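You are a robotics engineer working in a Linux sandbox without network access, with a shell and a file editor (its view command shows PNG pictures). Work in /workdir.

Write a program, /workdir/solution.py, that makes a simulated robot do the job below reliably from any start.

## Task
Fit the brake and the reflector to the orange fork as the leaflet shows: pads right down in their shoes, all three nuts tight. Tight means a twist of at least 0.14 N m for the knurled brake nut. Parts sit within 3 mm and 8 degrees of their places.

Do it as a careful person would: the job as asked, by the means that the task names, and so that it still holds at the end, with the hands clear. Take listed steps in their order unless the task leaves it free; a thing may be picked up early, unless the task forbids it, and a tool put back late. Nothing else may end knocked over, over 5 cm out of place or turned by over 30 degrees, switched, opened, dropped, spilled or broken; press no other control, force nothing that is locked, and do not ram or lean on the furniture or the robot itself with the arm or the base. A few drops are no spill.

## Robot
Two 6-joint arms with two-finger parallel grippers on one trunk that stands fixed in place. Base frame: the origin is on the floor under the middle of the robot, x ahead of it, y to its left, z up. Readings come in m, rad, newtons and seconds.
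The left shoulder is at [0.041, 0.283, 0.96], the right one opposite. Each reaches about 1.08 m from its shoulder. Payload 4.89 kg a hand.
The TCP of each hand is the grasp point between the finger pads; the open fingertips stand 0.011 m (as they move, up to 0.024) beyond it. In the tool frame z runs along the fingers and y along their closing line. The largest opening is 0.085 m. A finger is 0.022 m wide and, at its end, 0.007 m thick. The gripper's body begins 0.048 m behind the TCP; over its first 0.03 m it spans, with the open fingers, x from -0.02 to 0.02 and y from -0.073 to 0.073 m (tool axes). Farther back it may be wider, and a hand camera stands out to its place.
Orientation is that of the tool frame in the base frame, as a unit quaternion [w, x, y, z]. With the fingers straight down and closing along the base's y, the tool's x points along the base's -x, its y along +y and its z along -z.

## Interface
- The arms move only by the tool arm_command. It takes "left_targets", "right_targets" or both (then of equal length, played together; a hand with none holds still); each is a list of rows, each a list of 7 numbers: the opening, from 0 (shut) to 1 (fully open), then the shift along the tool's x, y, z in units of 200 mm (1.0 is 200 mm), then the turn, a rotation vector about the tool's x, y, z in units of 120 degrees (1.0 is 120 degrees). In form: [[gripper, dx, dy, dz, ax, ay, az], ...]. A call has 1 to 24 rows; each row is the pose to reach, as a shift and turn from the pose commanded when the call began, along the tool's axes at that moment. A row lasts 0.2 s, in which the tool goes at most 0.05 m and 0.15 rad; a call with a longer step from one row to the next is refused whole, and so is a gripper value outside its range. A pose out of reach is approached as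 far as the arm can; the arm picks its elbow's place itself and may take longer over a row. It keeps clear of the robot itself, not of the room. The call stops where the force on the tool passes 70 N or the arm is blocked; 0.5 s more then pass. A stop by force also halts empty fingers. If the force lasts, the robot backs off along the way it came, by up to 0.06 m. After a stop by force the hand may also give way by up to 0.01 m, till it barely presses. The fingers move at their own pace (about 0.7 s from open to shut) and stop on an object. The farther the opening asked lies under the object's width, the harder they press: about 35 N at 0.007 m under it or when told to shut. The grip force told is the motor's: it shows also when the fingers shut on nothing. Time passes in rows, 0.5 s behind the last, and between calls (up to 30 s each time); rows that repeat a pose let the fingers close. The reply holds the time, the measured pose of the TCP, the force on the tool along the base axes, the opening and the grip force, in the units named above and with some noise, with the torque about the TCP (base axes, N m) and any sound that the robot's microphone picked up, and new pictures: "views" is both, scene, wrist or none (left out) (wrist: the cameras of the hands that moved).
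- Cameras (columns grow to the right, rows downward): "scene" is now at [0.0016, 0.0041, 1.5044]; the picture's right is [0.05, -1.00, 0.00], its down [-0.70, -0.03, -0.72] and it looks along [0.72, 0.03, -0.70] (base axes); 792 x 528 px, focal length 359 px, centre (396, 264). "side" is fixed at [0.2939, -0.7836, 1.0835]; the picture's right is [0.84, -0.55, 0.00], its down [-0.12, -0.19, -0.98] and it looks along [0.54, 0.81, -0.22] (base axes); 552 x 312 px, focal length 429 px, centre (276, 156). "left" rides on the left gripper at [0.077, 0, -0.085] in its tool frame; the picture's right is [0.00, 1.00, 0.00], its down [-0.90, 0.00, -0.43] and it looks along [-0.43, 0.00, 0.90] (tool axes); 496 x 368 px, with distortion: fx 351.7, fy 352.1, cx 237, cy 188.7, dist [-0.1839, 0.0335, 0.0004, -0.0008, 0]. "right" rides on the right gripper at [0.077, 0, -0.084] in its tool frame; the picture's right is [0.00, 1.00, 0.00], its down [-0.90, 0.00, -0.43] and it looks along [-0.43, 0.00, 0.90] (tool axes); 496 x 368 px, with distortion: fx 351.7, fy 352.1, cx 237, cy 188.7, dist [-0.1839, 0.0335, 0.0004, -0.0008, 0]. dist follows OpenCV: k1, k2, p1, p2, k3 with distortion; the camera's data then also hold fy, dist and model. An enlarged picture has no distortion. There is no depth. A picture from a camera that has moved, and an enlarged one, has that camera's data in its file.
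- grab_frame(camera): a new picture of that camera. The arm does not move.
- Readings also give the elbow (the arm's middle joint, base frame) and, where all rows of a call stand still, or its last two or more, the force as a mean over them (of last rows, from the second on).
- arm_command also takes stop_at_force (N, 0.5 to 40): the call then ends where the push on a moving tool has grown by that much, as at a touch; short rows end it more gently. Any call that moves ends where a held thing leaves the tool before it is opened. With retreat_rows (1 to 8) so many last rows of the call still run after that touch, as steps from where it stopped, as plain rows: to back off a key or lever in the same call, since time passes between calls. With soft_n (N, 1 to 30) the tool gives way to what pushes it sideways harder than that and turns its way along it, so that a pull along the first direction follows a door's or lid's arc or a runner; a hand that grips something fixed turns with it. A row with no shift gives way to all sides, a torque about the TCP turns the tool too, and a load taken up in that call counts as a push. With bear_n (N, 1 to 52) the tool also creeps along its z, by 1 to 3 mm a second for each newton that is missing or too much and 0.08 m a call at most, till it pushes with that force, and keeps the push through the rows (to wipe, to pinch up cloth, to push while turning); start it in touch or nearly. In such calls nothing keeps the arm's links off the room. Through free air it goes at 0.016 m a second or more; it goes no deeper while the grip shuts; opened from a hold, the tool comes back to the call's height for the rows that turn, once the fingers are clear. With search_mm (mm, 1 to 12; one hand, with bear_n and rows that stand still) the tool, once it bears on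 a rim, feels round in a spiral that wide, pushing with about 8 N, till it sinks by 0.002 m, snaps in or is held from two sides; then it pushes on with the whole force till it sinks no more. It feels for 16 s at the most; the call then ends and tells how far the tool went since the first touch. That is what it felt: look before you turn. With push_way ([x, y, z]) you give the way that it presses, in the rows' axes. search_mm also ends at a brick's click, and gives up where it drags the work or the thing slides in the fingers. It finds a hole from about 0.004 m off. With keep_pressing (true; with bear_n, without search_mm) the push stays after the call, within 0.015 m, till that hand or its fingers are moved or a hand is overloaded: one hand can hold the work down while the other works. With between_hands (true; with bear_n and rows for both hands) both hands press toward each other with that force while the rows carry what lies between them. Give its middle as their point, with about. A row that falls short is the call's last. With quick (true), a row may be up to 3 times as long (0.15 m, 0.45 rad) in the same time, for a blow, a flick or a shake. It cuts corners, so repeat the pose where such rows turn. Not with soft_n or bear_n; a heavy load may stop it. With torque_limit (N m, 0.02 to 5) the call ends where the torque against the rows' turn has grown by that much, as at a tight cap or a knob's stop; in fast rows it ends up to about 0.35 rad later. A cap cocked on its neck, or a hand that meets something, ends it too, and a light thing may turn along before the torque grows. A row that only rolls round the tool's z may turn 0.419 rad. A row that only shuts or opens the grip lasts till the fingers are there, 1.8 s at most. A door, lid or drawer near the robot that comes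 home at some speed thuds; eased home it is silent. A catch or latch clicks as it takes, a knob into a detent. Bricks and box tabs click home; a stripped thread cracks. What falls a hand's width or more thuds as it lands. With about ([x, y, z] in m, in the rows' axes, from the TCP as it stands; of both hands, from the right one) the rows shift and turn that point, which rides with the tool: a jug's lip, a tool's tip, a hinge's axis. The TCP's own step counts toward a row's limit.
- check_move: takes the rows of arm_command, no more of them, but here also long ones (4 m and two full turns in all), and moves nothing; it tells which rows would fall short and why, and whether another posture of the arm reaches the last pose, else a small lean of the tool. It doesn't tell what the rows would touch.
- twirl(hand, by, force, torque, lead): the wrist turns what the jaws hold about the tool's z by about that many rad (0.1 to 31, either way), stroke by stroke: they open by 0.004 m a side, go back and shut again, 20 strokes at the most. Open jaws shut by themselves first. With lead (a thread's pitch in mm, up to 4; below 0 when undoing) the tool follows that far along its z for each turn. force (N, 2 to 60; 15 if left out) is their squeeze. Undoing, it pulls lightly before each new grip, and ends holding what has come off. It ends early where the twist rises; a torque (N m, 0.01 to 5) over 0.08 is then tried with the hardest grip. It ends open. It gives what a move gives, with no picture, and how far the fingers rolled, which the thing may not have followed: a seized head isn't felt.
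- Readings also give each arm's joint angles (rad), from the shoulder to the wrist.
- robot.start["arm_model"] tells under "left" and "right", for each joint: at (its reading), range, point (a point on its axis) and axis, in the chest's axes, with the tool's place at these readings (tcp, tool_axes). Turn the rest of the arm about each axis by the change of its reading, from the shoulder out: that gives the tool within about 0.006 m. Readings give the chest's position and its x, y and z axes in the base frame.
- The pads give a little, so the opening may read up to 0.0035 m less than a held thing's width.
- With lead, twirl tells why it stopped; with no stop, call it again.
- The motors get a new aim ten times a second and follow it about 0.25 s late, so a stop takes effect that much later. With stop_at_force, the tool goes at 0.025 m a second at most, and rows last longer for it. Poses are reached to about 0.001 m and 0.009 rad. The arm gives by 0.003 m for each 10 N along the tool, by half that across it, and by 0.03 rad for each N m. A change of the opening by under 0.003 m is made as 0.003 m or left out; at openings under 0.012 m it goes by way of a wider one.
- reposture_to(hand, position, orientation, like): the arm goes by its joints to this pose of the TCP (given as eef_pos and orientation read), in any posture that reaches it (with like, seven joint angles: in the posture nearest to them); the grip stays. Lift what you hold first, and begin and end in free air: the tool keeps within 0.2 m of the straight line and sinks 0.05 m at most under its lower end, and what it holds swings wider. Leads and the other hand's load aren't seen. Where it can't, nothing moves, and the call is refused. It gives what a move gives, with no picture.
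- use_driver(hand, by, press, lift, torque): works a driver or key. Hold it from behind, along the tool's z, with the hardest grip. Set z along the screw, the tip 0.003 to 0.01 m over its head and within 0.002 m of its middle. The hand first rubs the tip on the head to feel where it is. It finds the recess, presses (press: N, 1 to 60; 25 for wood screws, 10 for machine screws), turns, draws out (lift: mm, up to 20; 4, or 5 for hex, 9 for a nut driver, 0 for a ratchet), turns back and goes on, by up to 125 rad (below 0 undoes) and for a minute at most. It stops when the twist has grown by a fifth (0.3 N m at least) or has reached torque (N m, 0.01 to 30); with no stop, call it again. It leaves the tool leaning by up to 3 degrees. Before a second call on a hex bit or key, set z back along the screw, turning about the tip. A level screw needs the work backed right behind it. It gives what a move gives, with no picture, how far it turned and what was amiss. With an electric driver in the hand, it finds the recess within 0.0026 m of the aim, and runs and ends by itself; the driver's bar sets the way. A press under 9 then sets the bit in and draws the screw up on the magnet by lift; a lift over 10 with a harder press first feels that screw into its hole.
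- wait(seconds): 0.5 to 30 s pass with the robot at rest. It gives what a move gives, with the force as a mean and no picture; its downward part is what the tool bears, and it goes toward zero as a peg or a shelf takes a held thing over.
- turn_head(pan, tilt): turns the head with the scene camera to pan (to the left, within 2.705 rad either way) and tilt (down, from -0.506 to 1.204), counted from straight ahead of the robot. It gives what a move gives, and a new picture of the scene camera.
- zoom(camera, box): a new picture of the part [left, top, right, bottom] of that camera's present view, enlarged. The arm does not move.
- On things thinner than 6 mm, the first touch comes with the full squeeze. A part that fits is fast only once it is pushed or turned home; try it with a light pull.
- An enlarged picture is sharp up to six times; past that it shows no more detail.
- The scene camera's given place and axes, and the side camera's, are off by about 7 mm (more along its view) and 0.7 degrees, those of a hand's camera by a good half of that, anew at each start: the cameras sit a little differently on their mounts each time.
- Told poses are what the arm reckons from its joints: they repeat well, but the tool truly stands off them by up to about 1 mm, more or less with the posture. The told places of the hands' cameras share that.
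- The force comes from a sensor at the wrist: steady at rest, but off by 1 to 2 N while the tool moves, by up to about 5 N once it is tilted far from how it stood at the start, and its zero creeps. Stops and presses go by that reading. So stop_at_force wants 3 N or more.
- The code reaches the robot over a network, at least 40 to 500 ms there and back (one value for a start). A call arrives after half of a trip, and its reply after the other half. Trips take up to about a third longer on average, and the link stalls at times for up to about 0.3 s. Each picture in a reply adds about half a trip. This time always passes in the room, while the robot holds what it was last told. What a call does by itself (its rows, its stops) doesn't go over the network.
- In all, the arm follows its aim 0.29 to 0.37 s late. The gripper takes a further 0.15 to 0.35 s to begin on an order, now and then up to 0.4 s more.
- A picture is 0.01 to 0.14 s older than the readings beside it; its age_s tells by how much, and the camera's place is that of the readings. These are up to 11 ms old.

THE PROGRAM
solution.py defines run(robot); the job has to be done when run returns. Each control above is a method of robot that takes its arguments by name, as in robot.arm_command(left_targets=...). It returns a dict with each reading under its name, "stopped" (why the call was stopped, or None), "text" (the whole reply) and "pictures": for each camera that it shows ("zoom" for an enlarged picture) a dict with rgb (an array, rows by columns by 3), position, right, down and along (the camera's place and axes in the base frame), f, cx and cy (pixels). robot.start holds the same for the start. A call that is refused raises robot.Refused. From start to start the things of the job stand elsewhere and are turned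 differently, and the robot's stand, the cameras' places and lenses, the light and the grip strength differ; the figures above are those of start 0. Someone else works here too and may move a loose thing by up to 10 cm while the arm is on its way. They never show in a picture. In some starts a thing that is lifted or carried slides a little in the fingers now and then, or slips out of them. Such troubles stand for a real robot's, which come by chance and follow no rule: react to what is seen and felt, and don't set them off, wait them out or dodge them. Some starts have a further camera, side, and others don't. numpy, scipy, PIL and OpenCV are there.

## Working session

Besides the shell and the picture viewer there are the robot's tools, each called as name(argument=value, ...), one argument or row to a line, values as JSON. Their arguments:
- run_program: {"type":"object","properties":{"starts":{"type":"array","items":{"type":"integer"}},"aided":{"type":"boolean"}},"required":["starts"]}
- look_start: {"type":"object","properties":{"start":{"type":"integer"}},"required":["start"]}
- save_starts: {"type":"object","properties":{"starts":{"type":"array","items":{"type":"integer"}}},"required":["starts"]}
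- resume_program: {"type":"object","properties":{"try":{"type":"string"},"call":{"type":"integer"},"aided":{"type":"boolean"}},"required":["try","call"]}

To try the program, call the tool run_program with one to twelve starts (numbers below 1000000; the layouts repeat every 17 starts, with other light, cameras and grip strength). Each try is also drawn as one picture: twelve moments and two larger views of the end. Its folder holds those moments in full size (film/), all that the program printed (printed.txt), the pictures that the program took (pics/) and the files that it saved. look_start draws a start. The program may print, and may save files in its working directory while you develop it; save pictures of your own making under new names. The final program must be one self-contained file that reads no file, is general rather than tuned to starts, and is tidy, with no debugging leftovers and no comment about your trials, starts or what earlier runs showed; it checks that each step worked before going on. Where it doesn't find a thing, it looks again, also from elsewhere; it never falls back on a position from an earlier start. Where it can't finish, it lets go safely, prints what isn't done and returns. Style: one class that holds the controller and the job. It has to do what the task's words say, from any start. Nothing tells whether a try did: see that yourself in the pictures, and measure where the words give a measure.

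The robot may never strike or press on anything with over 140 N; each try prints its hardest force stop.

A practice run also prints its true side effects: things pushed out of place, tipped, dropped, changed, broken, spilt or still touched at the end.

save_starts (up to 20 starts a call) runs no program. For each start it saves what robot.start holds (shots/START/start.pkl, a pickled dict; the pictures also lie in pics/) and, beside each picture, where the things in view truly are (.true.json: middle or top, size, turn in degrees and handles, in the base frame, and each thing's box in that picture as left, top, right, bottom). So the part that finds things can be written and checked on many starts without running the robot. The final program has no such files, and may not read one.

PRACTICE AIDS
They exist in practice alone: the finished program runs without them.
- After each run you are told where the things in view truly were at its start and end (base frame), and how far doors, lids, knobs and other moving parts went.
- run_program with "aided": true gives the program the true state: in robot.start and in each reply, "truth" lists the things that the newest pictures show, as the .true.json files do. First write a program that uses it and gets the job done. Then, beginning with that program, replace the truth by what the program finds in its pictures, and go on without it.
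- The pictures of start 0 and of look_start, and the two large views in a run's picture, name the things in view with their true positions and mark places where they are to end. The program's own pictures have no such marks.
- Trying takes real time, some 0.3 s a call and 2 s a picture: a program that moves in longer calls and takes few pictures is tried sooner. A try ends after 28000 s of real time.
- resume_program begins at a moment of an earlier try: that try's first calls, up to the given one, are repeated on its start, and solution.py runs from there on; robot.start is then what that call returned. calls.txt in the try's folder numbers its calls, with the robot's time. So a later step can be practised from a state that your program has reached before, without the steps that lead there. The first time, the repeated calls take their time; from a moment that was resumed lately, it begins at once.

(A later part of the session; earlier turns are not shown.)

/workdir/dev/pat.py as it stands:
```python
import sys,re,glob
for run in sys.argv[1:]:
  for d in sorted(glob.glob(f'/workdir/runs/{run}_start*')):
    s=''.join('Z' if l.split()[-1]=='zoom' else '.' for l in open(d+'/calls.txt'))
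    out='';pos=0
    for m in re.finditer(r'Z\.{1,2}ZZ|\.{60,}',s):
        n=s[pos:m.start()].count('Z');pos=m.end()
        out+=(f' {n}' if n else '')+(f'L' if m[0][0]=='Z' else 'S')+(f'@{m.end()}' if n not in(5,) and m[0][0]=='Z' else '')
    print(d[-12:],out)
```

run_program(
  starts=[544,545,546,547,548,549,550,551,552,553,554,555],
)

```text
start 544: the program ran to its end; ended at 2172 s after 866 calls; force stops 0; side effects: none; picture: runs/043_start544/film.png
truly, at the start (base frame, m): cradle brake arm middle [0.73, 0.344, 0.743], turned 16.0 degrees; clamp brake arm middle [0.689, -0.215, 0.745], turned -92.0 degrees; brake pad middle [0.71, 0.13, 0.769], turned -90.0 degrees; boss washer middle [0.7, 0.03, 0.752], turned -90.0 degrees; booster sleeve middle [0.755, 0.03, 0.757], turned -90.0 degrees; brake pad middle [0.71, 0.085, 0.769], turned -90.0 degrees; boss washer middle [0.7, -0.018, 0.752], turned -90.0 degrees; booster sleeve middle [0.755, -0.018, 0.757], turned -90.0 degrees; brake booster middle [0.885, 0.309, 0.753], turned -90.0 degrees; white reflector middle [0.885, -0.393, 0.754], turned -90.0 degrees; knurled brake nut middle [0.725, -0.085, 0.756], turned -90.0 degrees; knurled brake nut middle [0.725, -0.135, 0.756], turned -90.0 degrees; knurled brake nut middle [0.725, -0.185, 0.756], turned -83.0 degrees; fork jig middle [0.885, -0.038, 0.793], turned -90.0 degrees; brake board middle [0.81, -0.035, 0.759], turned -90.0 degrees
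truly, at the end (base frame, m): cradle brake arm middle [0.846, -0.084, 0.796], turned -91.0 degrees; clamp brake arm middle [0.924, -0.081, 0.797], turned -89.0 degrees; brake pad middle [0.903, -0.066, 0.803], turned 89.0 degrees; boss washer middle [0.927, -0.036, 0.822], turned 91.0 degrees; booster sleeve middle [0.927, -0.036, 0.829], turned -118.0 degrees; brake pad middle [0.867, -0.066, 0.803], turned -91.0 degrees; boss washer middle [0.843, -0.036, 0.822], turned 99.0 degrees; booster sleeve middle [0.843, -0.036, 0.829], turned -107.0 degrees; brake booster middle [0.885, -0.076, 0.837], turned -90.0 degrees; white reflector middle [0.884, -0.197, 0.812], turned -92.0 degrees; knurled brake nut middle [0.927, -0.036, 0.845], turned -64.0 degrees; knurled brake nut middle [0.843, -0.035, 0.845], turned -130.0 degrees; knurled brake nut middle [0.885, -0.17, 0.815], turned -90.0 degrees

start 545: the program ran to its end; ended at 2016 s after 873 calls; force stops 0; side effects: none; picture: runs/043_start545/film.png
truly, at the start (base frame, m): cradle brake arm middle [0.704, 0.345, 0.743], turned 90.0 degrees; clamp brake arm middle [0.773, -0.31, 0.745], turned 65.0 degrees; brake pad middle [0.71, 0.23, 0.769], turned -90.0 degrees; boss washer middle [0.7, 0.13, 0.752], turned -90.0 degrees; booster sleeve middle [0.755, 0.13, 0.757], turned -90.0 degrees; brake pad middle [0.71, 0.185, 0.769], turned -90.0 degrees; boss washer middle [0.7, 0.082, 0.752], turned -90.0 degrees; booster sleeve middle [0.755, 0.082, 0.757], turned -90.0 degrees; brake booster middle [0.885, 0.409, 0.753], turned -90.0 degrees; white reflector middle [0.885, -0.293, 0.754], turned -90.0 degrees; knurled brake nut middle [0.725, 0.015, 0.756], turned -90.0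 degrees; knurled brake nut middle [0.725, -0.035, 0.756], turned -90.0 degrees; knurled brake nut middle [0.725, -0.085, 0.756], turned -90.0 degrees
truly, at the end (base frame, m): cradle brake arm middle [0.846, 0.016, 0.796], turned -91.0 degrees; clamp brake arm middle [0.923, 0.019, 0.797], turned -89.0 degrees; brake pad middle [0.904, 0.034, 0.803], turned 89.0 degrees; boss washer middle [0.927, 0.064, 0.822], turned 14.0 degrees; booster sleeve middle [0.927, 0.064, 0.829], turned -159.0 degrees; brake pad middle [0.866, 0.034, 0.803], turned -91.0 degrees; boss washer middle [0.843, 0.064, 0.822], turned 30.0 degrees; booster sleeve middle [0.843, 0.064, 0.829], turned -114.0 degrees; brake booster middle [0.884, 0.024, 0.838], turned -90.0 degrees; white reflector middle [0.884, -0.097, 0.812], turned -90.0 degrees; knurled brake nut middle [0.927, 0.064, 0.845], turned 112.0 degrees; knurled brake nut middle [0.843, 0.064, 0.845], turned -146.0 degrees; knurled brake nut middle [0.885, -0.07, 0.815], turned -106.0 degrees

start 546: the program ran to its end; ended at 2098 s after 871 calls; force stops 0; side effects: none; picture: runs/043_start546/film.png
truly, at the start (base frame, m): cradle brake arm middle [0.792, 0.508, 0.743], turned 44.0 degrees; clamp brake arm middle [0.712, -0.169, 0.742], turned 48.0 degrees; brake pad middle [0.76, 0.28, 0.769], turned -90.0 degrees; boss washer middle [0.75, 0.18, 0.752], turned -90.0 degrees; booster sleeve middle [0.805, 0.18, 0.757], turned -90.0 degrees; brake pad middle [0.76, 0.235, 0.769], turned -90.0 degrees; boss washer middle [0.75, 0.132, 0.752], turned -90.0 degrees; booster sleeve middle [0.805, 0.132, 0.757], turned -90.0 degrees; brake booster middle [0.935, 0.459, 0.753], turned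 -90.0 degrees; white reflector middle [0.935, -0.243, 0.754], turned -90.0 degrees; knurled brake nut middle [0.775, 0.065, 0.756], turned -90.0 degrees; knurled brake nut middle [0.775, 0.015, 0.756], turned -90.0 degrees; knurled brake nut middle [0.775, -0.035, 0.756], turned -90.0 degrees; brake board middle [0.86, 0.115, 0.759], turned -90.0 degrees; fork jig middle [0.935, 0.112, 0.793], turned -90.0 degrees
truly, at the end (base frame, m): cradle brake arm middle [0.899, 0.066, 0.796], turned -90.0 degrees; clamp brake arm middle [0.977, 0.069, 0.797], turned -89.0 degrees; brake pad middle [0.956, 0.084, 0.803], turned 91.0 degrees; boss washer middle [0.98, 0.115, 0.822], turned -10.0 degrees; booster sleeve middle [0.979, 0.114, 0.829], turned 170.0 degrees; brake pad middle [0.919, 0.084, 0.803], turned -91.0 degrees; boss washer middle [0.896, 0.114, 0.822], turned 30.0 degrees; booster sleeve middle [0.895, 0.114, 0.829], turned -127.0 degrees; brake booster middle [0.938, 0.074, 0.837], turned -90.0 degrees; white reflector middle [0.939, -0.047, 0.812], turned -90.0 degrees; knurled brake nut middle [0.98, 0.115, 0.845], turned 131.0 degrees; knurled brake nut middle [0.896, 0.114, 0.845], turned -145.0 degrees; knurled brake nut middle [0.939, -0.019, 0.815], turned 61.0 degrees

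start 547: the program ran to its end; ended at 1937 s after 908 calls; force stops 0; side effects: none; picture: runs/043_start547/film.png
truly, at the start (base frame, m): cradle brake arm middle [0.804, 0.413, 0.743], turned 159.0 degrees; clamp brake arm middle [0.715, -0.052, 0.741], turned -99.0 degrees; brake pad middle [0.76, 0.23, 0.769], turned -90.0 degrees; boss washer middle [0.75, 0.13, 0.752], turned -90.0 degrees; booster sleeve middle [0.805, 0.13, 0.757], turned -90.0 degrees; brake pad middle [0.76, 0.185, 0.769], turned -90.0 degrees; boss washer middle [0.75, 0.082, 0.752], turned -90.0 degrees; booster sleeve middle [0.805, 0.082, 0.757], turned -90.0 degrees; brake booster middle [0.935, 0.409, 0.753], turned -90.0 degrees; white reflector middle [0.935, -0.293, 0.754], turned -90.0 degrees; knurled brake nut middle [0.775, 0.015, 0.756], turned -90.0 degrees; knurled brake nut middle [0.775, -0.035, 0.756], turned -90.0 degrees; knurled brake nut middle [0.775, -0.085, 0.756], turned -90.0 degrees; brake board middle [0.86, 0.065, 0.759], turned -90.0 degrees
truly, at the end (base frame, m): cradle brake arm middle [0.901, 0.016, 0.796], turned -89.0 degrees; clamp brake arm middle [0.977, 0.02, 0.797], turned -89.0 degrees; brake pad middle [0.957, 0.034, 0.803], turned 90.0 degrees; boss washer middle [0.98, 0.065, 0.822], turned -38.0 degrees; booster sleeve middle [0.98, 0.064, 0.829], turned -59.0 degrees; brake pad middle [0.92, 0.034, 0.803], turned -90.0 degrees; boss washer middle [0.896, 0.064, 0.822], turned 31.0 degrees; booster sleeve middle [0.896, 0.064, 0.829], turned -131.0 degrees; brake booster middle [0.938, 0.024, 0.837], turned -89.0 degrees; white reflector middle [0.94, -0.097, 0.812], turned -91.0 degrees; knurled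 brake nut middle [0.98, 0.065, 0.845], turned -60.0 degrees; knurled brake nut middle [0.896, 0.064, 0.845], turned -142.0 degrees; knurled brake nut middle [0.94, -0.07, 0.815], turned -106.0 degrees

start 548: the program ran to its end; ended at 2030 s after 912 calls; force stops 0; side effects: none; picture: runs/043_start548/film.png
truly, at the start (base frame, m): cradle brake arm middle [0.727, 0.475, 0.741], turned -132.0 degrees; clamp brake arm middle [0.805, -0.233, 0.745], turned 22.0 degrees; brake pad middle [0.76, 0.28, 0.769], turned -90.0 degrees; boss washer middle [0.75, 0.18, 0.752], turned -90.0 degrees; booster sleeve middle [0.805, 0.18, 0.757], turned -90.0 degrees; brake pad middle [0.76, 0.235, 0.769], turned -90.0 degrees; boss washer middle [0.75, 0.132, 0.752], turned -90.0 degrees; booster sleeve middle [0.805, 0.132, 0.757], turned -90.0 degrees; brake booster middle [0.935, 0.459, 0.753], turned -90.0 degrees; white reflector middle [0.935, -0.243, 0.754], turned -90.0 degrees; knurled brake nut middle [0.775, 0.065, 0.756], turned -90.0 degrees; knurled brake nut middle [0.775, 0.015, 0.756], turned -90.0 degrees; knurled brake nut middle [0.775, -0.035, 0.756], turned -90.0 degrees; brake board middle [0.86, 0.115, 0.759], turned -90.0 degrees
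truly, at the end (base frame, m): cradle brake arm middle [0.9, 0.065, 0.796], turned -90.0 degrees; clamp brake arm middle [0.977, 0.069, 0.797], turned -88.0 degrees; brake pad middle [0.958, 0.084, 0.803], turned 91.0 degrees; boss washer middle [0.98, 0.115, 0.822], turned 0.0 degrees; booster sleeve middle [0.98, 0.115, 0.829], turned -180.0 degrees; brake pad middle [0.919, 0.084, 0.803], turned -90.0 degrees; boss washer middle [0.896, 0.113, 0.822], turned 30.0 degrees; booster sleeve middle [0.896, 0.114, 0.829], turned -129.0 degrees; brake booster middle [0.938, 0.074, 0.838], turned -89.0 degrees; white reflector middle [0.94, -0.047, 0.812], turned -90.0 degrees; knurled brake nut middle [0.98, 0.115, 0.845], turned 150.0 degrees; knurled brake nut middle [0.896, 0.114, 0.845], turned -138.0 degrees; knurled brake nut middle [0.94, -0.02, 0.815], turned 73.0 degrees

start 549: the program ran to its end; ended at 2259 s after 1140 calls; force stops 0; side effects: none; picture: runs/043_start549/film.png
truly, at the start (base frame, m): cradle brake arm middle [0.76, 0.319, 0.743], turned 78.0 degrees; clamp brake arm middle [0.861, -0.406, 0.738], turned 100.0 degrees; brake pad middle [0.76, 0.18, 0.769], turned -90.0 degrees; boss washer middle [0.75, 0.08, 0.752], turned -90.0 degrees; booster sleeve middle [0.805, 0.08, 0.757], turned -90.0 degrees; brake pad middle [0.76, 0.135, 0.769], turned -90.0 degrees; boss washer middle [0.75, 0.032, 0.752], turned -90.0 degrees; booster sleeve middle [0.805, 0.032, 0.757], turned -90.0 degrees; brake booster middle [0.935, 0.359, 0.753], turned -90.0 degrees; white reflector middle [0.935, -0.343, 0.754], turned -90.0 degrees; knurled brake nut middle [0.775, -0.035, 0.756], turned -90.0 degrees; knurled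 brake nut middle [0.775, -0.085, 0.756], turned -90.0 degrees; knurled brake nut middle [0.775, -0.135, 0.756], turned -90.0 degrees
truly, at the end (base frame, m): cradle brake arm middle [0.897, -0.034, 0.796], turned -90.0 degrees; clamp brake arm middle [0.974, -0.031, 0.797], turned -89.0 degrees; brake pad middle [0.954, -0.017, 0.803], turned 91.0 degrees; boss washer middle [0.977, 0.014, 0.822], turned 9.0 degrees; booster sleeve middle [0.977, 0.014, 0.829], turned -20.0 degrees; brake pad middle [0.917, -0.016, 0.803], turned -91.0 degrees; boss washer middle [0.893, 0.014, 0.822], turned 67.0 degrees; booster sleeve middle [0.893, 0.014, 0.829], turned -106.0 degrees; brake booster middle [0.935, -0.027, 0.838], turned -90.0 degrees; white reflector middle [0.935, -0.147, 0.812], turned -90.0 degrees; knurled brake nut middle [0.977, 0.014, 0.845], turned -68.0 degrees; knurled brake nut middle [0.893, 0.014, 0.845], turned -135.0 degrees; knurled brake nut middle [0.935, -0.12, 0.815], turned -122.0 degrees

start 550: the program ran to its end; ended at 2441 s after 1117 calls; force stops 0; side effects: none; picture: runs/043_start550/film.png
truly, at the start (base frame, m): cradle brake arm middle [0.797, 0.383, 0.767], turned -147.0 degrees; clamp brake arm middle [0.81, -0.311, 0.745], turned 36.0 degrees; brake pad middle [0.76, 0.23, 0.769], turned -90.0 degrees; boss washer middle [0.75, 0.13, 0.752], turned -90.0 degrees; booster sleeve middle [0.805, 0.13, 0.757], turned -90.0 degrees; brake pad middle [0.76, 0.185, 0.769], turned -90.0 degrees; boss washer middle [0.75, 0.082, 0.752], turned -90.0 degrees; booster sleeve middle [0.805, 0.082, 0.757], turned -90.0 degrees; brake booster middle [0.935, 0.409, 0.753], turned -90.0 degrees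; white reflector middle [0.935, -0.293, 0.754], turned -90.0 degrees; knurled brake nut middle [0.775, 0.015, 0.756], turned -90.0 degrees; knurled brake nut middle [0.775, -0.035, 0.756], turned -90.0 degrees; knurled brake nut middle [0.775, -0.085, 0.756], turned -90.0 degrees
truly, at the end (base frame, m): cradle brake arm middle [0.897, 0.016, 0.796], turned -91.0 degrees; clamp brake arm middle [0.975, 0.019, 0.797], turned -89.0 degrees; brake pad middle [0.954, 0.034, 0.803], turned 90.0 degrees; boss washer middle [0.978, 0.064, 0.822], turned -38.0 degrees; booster sleeve middle [0.978, 0.064, 0.829], turned -61.0 degrees; brake pad middle [0.917, 0.034, 0.803], turned -91.0 degrees; boss washer middle [0.894, 0.064, 0.822], turned 28.0 degrees; booster sleeve middle [0.894, 0.064, 0.829], turned -128.0 degrees; brake booster middle [0.936, 0.023, 0.838], turned -90.0 degrees; white reflector middle [0.937, -0.097, 0.812], turned -91.0 degrees; knurled brake nut middle [0.978, 0.064, 0.845], turned -57.0 degrees; knurled brake nut middle [0.894, 0.064, 0.845], turned -144.0 degrees; knurled brake nut middle [0.937, -0.07, 0.815], turned -107.0 degrees

start 551: the program ran to its end; ended at 1979 s after 862 calls; force stops 0; side effects: none; picture: runs/043_start551/film.png
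truly, at the start (base frame, m): cradle brake arm middle [0.737, 0.343, 0.77], turned 122.0 degrees; clamp brake arm middle [0.761, -0.267, 0.77], turned -13.0 degrees; brake pad middle [0.71, 0.23, 0.769], turned -90.0 degrees; boss washer middle [0.7, 0.13, 0.752], turned -90.0 degrees; booster sleeve middle [0.755, 0.13, 0.757], turned -90.0 degrees; brake pad middle [0.71, 0.185, 0.769], turned -90.0 degrees; boss washer middle [0.7, 0.082, 0.752], turned -90.0 degrees; booster sleeve middle [0.755, 0.082, 0.757], turned -90.0 degrees; brake booster middle [0.885, 0.409, 0.753], turned -90.0 degrees; white reflector middle [0.885, -0.293, 0.754], turned -90.0 degrees; knurled brake nut middle [0.725, 0.015, 0.756], turned -90.0 degrees; knurled brake nut middle [0.725, -0.035, 0.756], turned -90.0 degrees; knurled brake nut middle [0.725, -0.085, 0.756], turned -90.0 degrees; brake board middle [0.81, 0.065, 0.759], turned -90.0 degrees
truly, at the end (base frame, m): cradle brake arm middle [0.846, 0.017, 0.796], turned -91.0 degrees; clamp brake arm middle [0.924, 0.019, 0.797], turned -89.0 degrees; brake pad middle [0.904, 0.034, 0.803], turned 92.0 degrees; boss washer middle [0.927, 0.064, 0.822], turned 13.0 degrees; booster sleeve middle [0.926, 0.065, 0.829], turned -161.0 degrees; brake pad middle [0.866, 0.034, 0.803], turned -93.0 degrees; boss washer middle [0.843, 0.065, 0.822], turned 15.0 degrees; booster sleeve middle [0.843, 0.065, 0.829], turned -116.0 degrees; brake booster middle [0.884, 0.024, 0.837], turned -90.0 degrees; white reflector middle [0.884, -0.097, 0.812], turned -91.0 degrees; knurled brake nut middle [0.927, 0.065, 0.845], turned 102.0 degrees; knurled brake nut middle [0.843, 0.065, 0.845], turned -149.0 degrees; knurled brake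 nut middle [0.885, -0.069, 0.815], turned -112.0 degrees

start 552: the program ran to its end; ended at 2085 s after 1069 calls; force stops 0; side effects: none; picture: runs/043_start552/film.png
truly, at the start (base frame, m): cradle brake arm middle [0.726, 0.366, 0.743], turned 96.0 degrees; clamp brake arm middle [0.717, -0.136, 0.741], turned -92.0 degrees; brake pad middle [0.76, 0.18, 0.769], turned -90.0 degrees; boss washer middle [0.75, 0.08, 0.752], turned -90.0 degrees; booster sleeve middle [0.805, 0.08, 0.757], turned -90.0 degrees; brake pad middle [0.76, 0.135, 0.769], turned -90.0 degrees; boss washer middle [0.75, 0.032, 0.752], turned -90.0 degrees; booster sleeve middle [0.805, 0.032, 0.757], turned -90.0 degrees; brake booster middle [0.935, 0.359, 0.753], turned -90.0 degrees; white reflector middle [0.935, -0.343, 0.754], turned -90.0 degrees; knurled brake nut middle [0.775, -0.035, 0.756], turned -90.0 degrees; knurled brake nut middle [0.775, -0.085, 0.756], turned -90.0 degrees; knurled brake nut middle [0.775, -0.135, 0.756], turned -90.0 degrees
truly, at the end (base frame, m): cradle brake arm middle [0.897, -0.034, 0.796], turned -90.0 degrees; clamp brake arm middle [0.974, -0.031, 0.797], turned -90.0 degrees; brake pad middle [0.953, -0.016, 0.803], turned 90.0 degrees; boss washer middle [0.977, 0.014, 0.822], turned 9.0 degrees; booster sleeve middle [0.977, 0.014, 0.829], turned -60.0 degrees; brake pad middle [0.917, -0.016, 0.803], turned -91.0 degrees; boss washer middle [0.894, 0.014, 0.822], turned 65.0 degrees; booster sleeve middle [0.893, 0.014, 0.829], turned -116.0 degrees; brake booster middle [0.935, -0.027, 0.838], turned -90.0 degrees; white reflector middle [0.935, -0.147, 0.812], turned -90.0 degrees; knurled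 brake nut middle [0.977, 0.014, 0.845], turned -52.0 degrees; knurled brake nut middle [0.893, 0.014, 0.845], turned -124.0 degrees; knurled brake nut middle [0.935, -0.12, 0.815], turned -117.0 degrees

start 553: the program ran to its end; ended at 2090 s after 995 calls; force stops 0; side effects: none; picture: runs/043_start553/film.png
truly, at the start (base frame, m): cradle brake arm middle [0.722, 0.312, 0.743], turned -12.0 degrees; clamp brake arm middle [0.72, -0.15, 0.741], turned -66.0 degrees; brake pad middle [0.76, 0.18, 0.769], turned -90.0 degrees; boss washer middle [0.75, 0.08, 0.752], turned -90.0 degrees; booster sleeve middle [0.805, 0.08, 0.757], turned -90.0 degrees; brake pad middle [0.76, 0.135, 0.769], turned -90.0 degrees; boss washer middle [0.75, 0.032, 0.752], turned -90.0 degrees; booster sleeve middle [0.805, 0.032, 0.757], turned -90.0 degrees; brake booster middle [0.935, 0.359, 0.753], turned -90.0 degrees; white reflector middle [0.935, -0.343, 0.754], turned -90.0 degrees; knurled brake nut middle [0.775, -0.035, 0.756], turned -90.0 degrees; knurled brake nut middle [0.775, -0.085, 0.756], turned -90.0 degrees; knurled brake nut middle [0.775, -0.135, 0.756], turned -90.0 degrees; brake board middle [0.86, 0.015, 0.759], turned -90.0 degrees
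truly, at the end (base frame, m): cradle brake arm middle [0.896, -0.034, 0.796], turned -91.0 degrees; clamp brake arm middle [0.973, -0.031, 0.797], turned -90.0 degrees; brake pad middle [0.953, -0.016, 0.803], turned 90.0 degrees; boss washer middle [0.977, 0.014, 0.822], turned 8.0 degrees; booster sleeve middle [0.976, 0.014, 0.829], turned -19.0 degrees; brake pad middle [0.916, -0.016, 0.803], turned -91.0 degrees; boss washer middle [0.892, 0.014, 0.822], turned 27.0 degrees; booster sleeve middle [0.892, 0.014, 0.829], turned -101.0 degrees; brake booster middle [0.934, -0.027, 0.838], turned -90.0 degrees; white reflector middle [0.934, -0.147, 0.812], turned -91.0 degrees; knurled brake nut middle [0.977, 0.014, 0.845], turned -21.0 degrees; knurled brake nut middle [0.893, 0.014, 0.845], turned -127.0 degrees; knurled brake nut middle [0.934, -0.12, 0.815], turned -84.0 degrees

start 554: the program ran to its end; ended at 1733 s after 833 calls; force stops 0; side effects: none; picture: runs/043_start554/film.png
truly, at the start (base frame, m): cradle brake arm middle [0.787, 0.385, 0.743], turned 90.0 degrees; clamp brake arm middle [0.699, -0.204, 0.745], turned -104.0 degrees; brake pad middle [0.71, 0.28, 0.769], turned -90.0 degrees; boss washer middle [0.7, 0.18, 0.752], turned -90.0 degrees; booster sleeve middle [0.755, 0.18, 0.757], turned -90.0 degrees; brake pad middle [0.71, 0.235, 0.769], turned -90.0 degrees; boss washer middle [0.7, 0.132, 0.752], turned -90.0 degrees; booster sleeve middle [0.755, 0.132, 0.757], turned -90.0 degrees; brake booster middle [0.885, 0.459, 0.753], turned -90.0 degrees; white reflector middle [0.885, -0.243, 0.754], turned -90.0 degrees; knurled brake nut middle [0.725, 0.065, 0.756], turned -90.0 degrees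; knurled brake nut middle [0.725, 0.015, 0.756], turned -90.0 degrees; knurled brake nut middle [0.725, -0.035, 0.756], turned -90.0 degrees; brake board middle [0.81, 0.115, 0.759], turned -90.0 degrees
truly, at the end (base frame, m): cradle brake arm middle [0.847, 0.067, 0.796], turned -90.0 degrees; clamp brake arm middle [0.924, 0.069, 0.797], turned -89.0 degrees; brake pad middle [0.904, 0.084, 0.803], turned 90.0 degrees; boss washer middle [0.928, 0.114, 0.822], turned -149.0 degrees; booster sleeve middle [0.927, 0.115, 0.829], turned 165.0 degrees; brake pad middle [0.867, 0.085, 0.803], turned -89.0 degrees; boss washer middle [0.843, 0.114, 0.822], turned -7.0 degrees; booster sleeve middle [0.843, 0.115, 0.829], turned -149.0 degrees; brake booster middle [0.885, 0.074, 0.838], turned -90.0 degrees; white reflector middle [0.885, -0.047, 0.812], turned -90.0 degrees; knurled brake nut middle [0.928, 0.115, 0.845], turned 32.0 degrees; knurled brake nut middle [0.844, 0.115, 0.845], turned -17.0 degrees; knurled brake nut middle [0.885, -0.019, 0.815], turned -178.0 degrees

start 555: the program ran to its end; ended at 2305 s after 1075 calls; force stops 0; side effects: none; picture: runs/043_start555/film.png
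truly, at the start (base frame, m): cradle brake arm middle [0.826, 0.404, 0.743], turned 179.0 degrees; clamp brake arm middle [0.745, -0.298, 0.741], turned -128.0 degrees; brake pad middle [0.81, 0.18, 0.769], turned -90.0 degrees; booster sleeve middle [0.855, 0.08, 0.757], turned -90.0 degrees; brake pad middle [0.81, 0.135, 0.769], turned -90.0 degrees; booster sleeve middle [0.855, 0.032, 0.757], turned -90.0 degrees; brake booster middle [0.985, 0.359, 0.753], turned -90.0 degrees; white reflector middle [0.985, -0.343, 0.754], turned -90.0 degrees; knurled brake nut middle [0.825, -0.035, 0.756], turned -90.0 degrees; knurled brake nut middle [0.825, -0.085, 0.756], turned -90.0 degrees; knurled brake nut middle [0.825, -0.135, 0.756], turned -90.0 degrees
truly, at the end (base frame, m): cradle brake arm middle [0.949, -0.035, 0.796], turned -90.0 degrees; clamp brake arm middle [1.027, -0.031, 0.797], turned -88.0 degrees; brake pad middle [1.007, -0.017, 0.803], turned 92.0 degrees; booster sleeve middle [1.029, 0.014, 0.829], turned -22.0 degrees; brake pad middle [0.969, -0.017, 0.803], turned -91.0 degrees; booster sleeve middle [0.945, 0.013, 0.829], turned 0.0 degrees; brake booster middle [0.987, -0.027, 0.838], turned -90.0 degrees; white reflector middle [0.988, -0.148, 0.812], turned -91.0 degrees; knurled brake nut middle [1.029, 0.014, 0.845], turned -33.0 degrees; knurled brake nut middle [0.945, 0.013, 0.845], turned -34.0 degrees; knurled brake nut middle [0.988, -0.12, 0.815], turned 65.0 degrees
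```

```bash
cd /workdir; for d in runs/043_start*; do echo "$d: $(cat $d/printed.txt 2>/dev/null | head -3)"; done; cd dev; python3 pat.py 043
```

```text
runs/043_start544: 
runs/043_start545: 
runs/043_start546: 
runs/043_start547: 
runs/043_start548: 
runs/043_start549: 
runs/043_start550: 
runs/043_start551: 
runs/043_start552: 
runs/043_start553: 
runs/043_start554: 
runs/043_start555: 
043_start544  25L@67 5L 5L 10L@190 5L 5L 5L 5L 5L 5L 5S 6L@522 5S 6L@690 5L 5S
043_start545  25L@67 5L 5L 5L 10L@235 5L 5L 5L 5L 5L 5L 5S 6L@582 5S 6L@726 5L 5S
043_start546  25L@74 5L 5L 5L 10L@231 5L 5L 5L 5L 5L 5L 5S 6L@573 5S 6L@718 5L 5S
043_start547  35L@88 5L 5L 5L 15L@274 5L 5L 5L 5L 5L 5L 5S 6L@611 5S 6L@758 5L 5S
043_start548  25L@69 5L 5L 5L 5L 5L 5L 5L 5L 5L 5S 6L@508 5S 6L@762 5L 5S
043_start549  25L@68 5L 5L 18L@206 5L 5L 5L 5L 5L 5L 5L 5S 6L@696 5S 6L@981 5L 5S
043_start550  25L@69 5L 5L 10L@203 5L 5L 5L 5L 5L 5L 5S 6L@688 5S 6L@963 5L 5S
043_start551  25L@68 5L 5L 5L 10L@250 5L 5L 5L 5L 5L 5S 6L@552 5S 6L@700 5L 5S
043_start552  25L@68 5L 5L 5L 10L@235 5L 5L 5L 5L 5L 5L 5S 6L@620 5S 6L@906 5L 5S
043_start553  25L@68 5L 5L 10L@198 5L 5L 5L 5L 5L 5L 5S 6L@565 5S 6L@785 5L 5S
043_start554  25L@69 5L 5L 5L 5L 5L 5L 5L 5L 5L 5L 5S 6L@540 5S 6L@685 5L 5S
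043_start555  25L@67 5L 5L 5L 5L 5L 5L 5L 5L 5L 43L@501 5L 5S 6L@762 5S 6L@910 5L 5S
```

View /workdir/runs/043_start555/film.png

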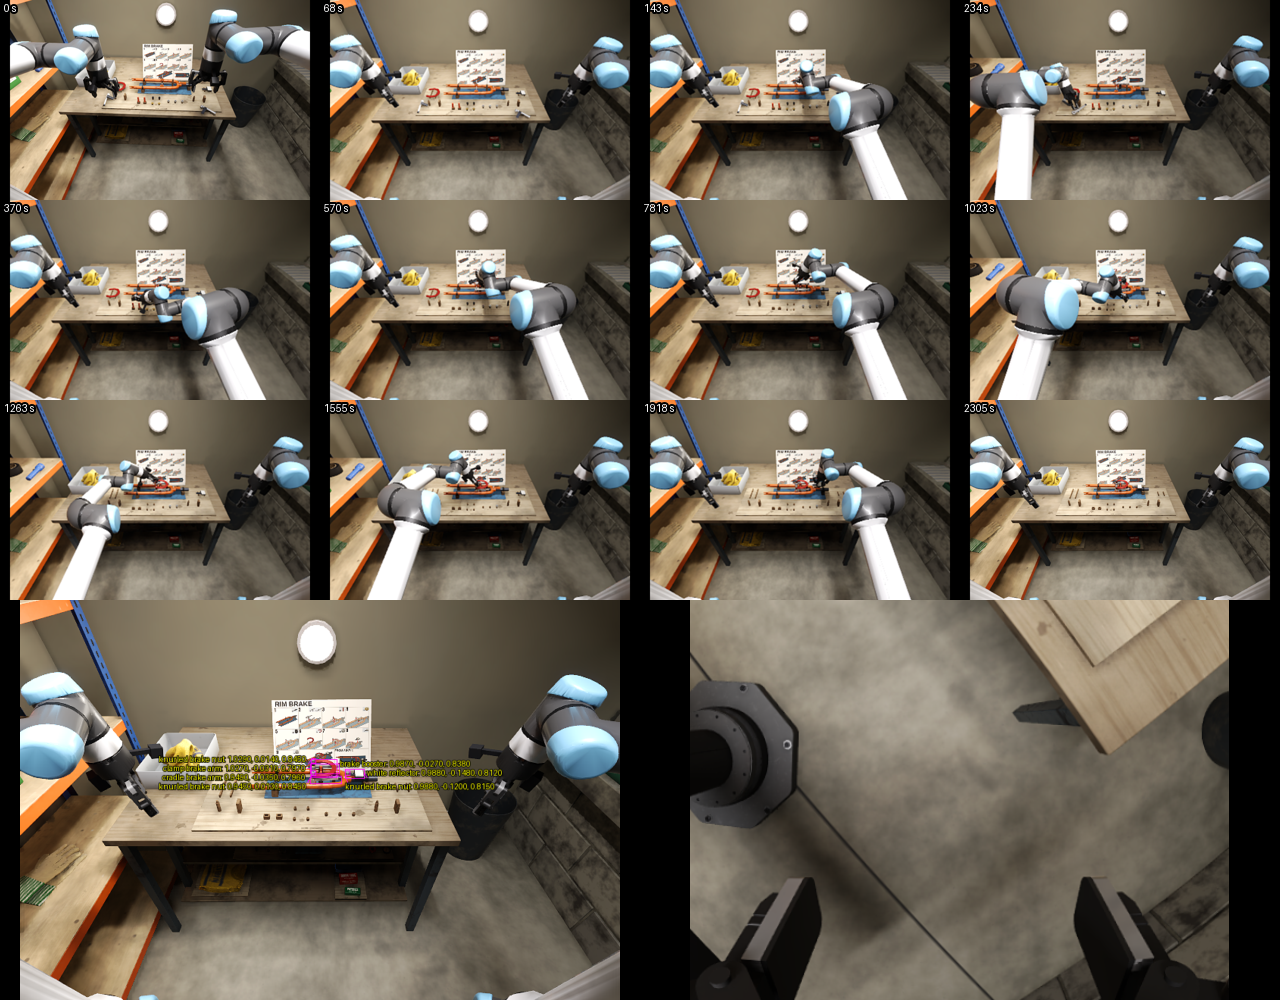

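```bash
cd /workdir/dev; cat v5.py; echo; sed -n 470,505p ../runs/043_start555/calls.txt | cut -c1-170; python3 v5.py 043 555 470 640 2; cp /tmp/m.png /tmp/m555.png; python3 v5.py 043 549 175 290 1; cp /tmp/m.png /tmp/m549.png; python3 v5.py 043 547 235 330 1; cp /tmp/m.png /tmp/m547.png
```

```text
from off import *
run,n,c0,c1,k=sys.argv[1],*map(int,sys.argv[2:6])
C=[int(l.split()[0]) for l in open(f'/workdir/runs/{run}_start{n}/calls.txt') if l.split()[-1]=='zoom']
C=[c for c in C if c0<=c<=c1];Z=zooms_at(run,n,c0,c1)
if k==0: S=[(c,z) for c,z in zip(C,Z) if c-1 in C]
else: S=list(zip(C,Z))[::k]
print([c for c,z in S])
mont([(255*(pic(f).rgb/255.)**.75).astype('u1') for c,f in S],cols=4,scale=float(sys.argv[6]) if len(sys.argv)>6 else .5)

470 937.3 s zoom
471 941.2 s arm_command
472 941.4 s zoom
473 943.4 s arm_command
474 943.5 s zoom
475 946.8 s arm_command
476 947.1 s zoom
477 953.5 s arm_command
478 953.7 s zoom
479 956.1 s arm_command
480 956.3 s zoom
481 959.5 s arm_command
482 959.6 s zoom
483 961.0 s arm_command
484 961.2 s zoom
485 971.3 s arm_command
486 971.5 s zoom
487 973.9 s arm_command
488 974.0 s zoom
489 975.8 s arm_command
490 975.9 s zoom
491 979.2 s arm_command
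492 980.6 s arm_command
493 982.1 s arm_command
494 984.6 s arm_command
495 986.1 s arm_command
496 987.7 s arm_command
497 991.2 s arm_command
498 991.4 s zoom
499 992.8 s arm_command
500 993.0 s zoom
501 993.3 s zoom
502 997.2 s arm_command
503 998.7 s arm_command
504 1003.2 s arm_command
505 1005.3 s arm_command
[470, 474, 478, 482, 486, 490, 500, 514, 518, 523, 533, 549, 553, 557]
[176, 178, 180, 182, 184, 186, 188, 190, 192, 195, 203, 205, 206, 229, 231, 236, 238, 242, 249, 251, 252, 271, 273, 277, 279, 283]
[236, 253, 255, 260, 262, 264, 271, 273, 274, 296, 298, 300, 302, 305, 313, 315, 316, 324, 326, 330]
```

View /tmp/m555.png

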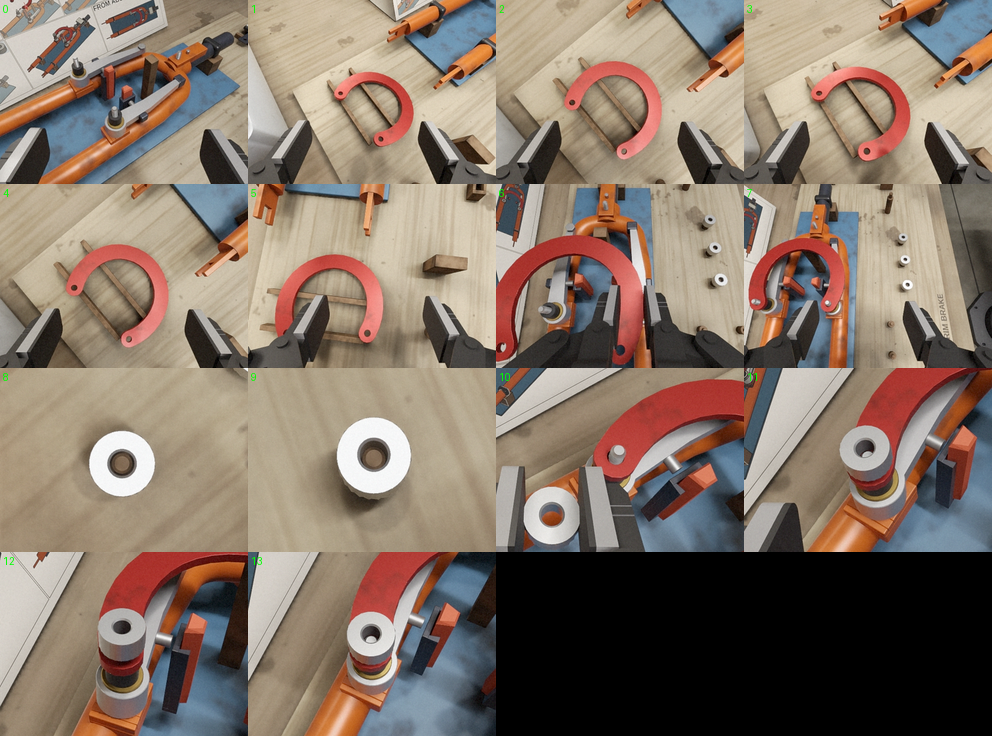

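```bash
cd /workdir/dev; sed -n 385,470p ../runs/043_start555/calls.txt | awk '{printf "%s:%s:%s ", $1,$2,substr($4,1,1)}'; echo; python3 v5.py 043 555 385 470 1 0.45; cp /tmp/m.png /tmp/m555.png
```

```text
385:784.6:a 386:784.8:z 387:789.8:a 388:793.4:a 389:793.6:z 390:796.0:a 391:796.1:z 392:797.5:a 393:797.7:z 394:800.0:a 395:801.4:a 396:803.9:a 397:805.8:a 398:807.3:a 399:809.0:a 400:812.8:a 401:813.0:z 402:816.9:a 403:817.1:z 404:820.0:a 405:820.2:z 406:824.8:a 407:825.0:z 408:827.3:a 409:827.5:z 410:829.9:a 411:830.1:z 412:832.1:a 413:833.7:a 414:836.2:a 415:837.9:a 416:839.5:a 417:841.0:a 418:842.7:a 419:845.6:a 420:845.7:z 421:848.7:a 422:848.9:z 423:851.9:a 424:852.0:z 425:856.1:a 426:856.2:z 427:858.6:a 428:858.8:z 429:862.0:a 430:862.1:z 431:868.2:a 432:868.4:z 433:870.8:a 434:870.9:z 435:874.5:a 436:874.7:z 437:876.1:a 438:876.2:z 439:886.6:a 440:886.8:z 441:889.2:a 442:889.4:z 443:892.0:a 444:892.1:z 445:894.2:a 446:895.7:a 447:898.2:a 448:899.6:a 449:901.5:a 450:903.2:a 451:906.0:a 452:906.2:z 453:909.2:a 454:909.3:z 455:912.3:a 456:912.5:z 457:918.2:a 458:918.4:z 459:920.5:a 460:920.7:z 461:924.1:a 462:924.2:z 463:926.1:a 464:927.8:a 465:930.8:a 466:931.0:z 467:934.0:a 468:934.1:z 469:937.1:a 470:937.3:z 
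[386, 389, 391, 393, 401, 403, 405, 407, 409, 411, 420, 422, 424, 426, 428, 430, 432, 434, 436, 438, 440, 442, 444, 452, 454, 456, 458, 460, 462, 466, 468, 470]
```

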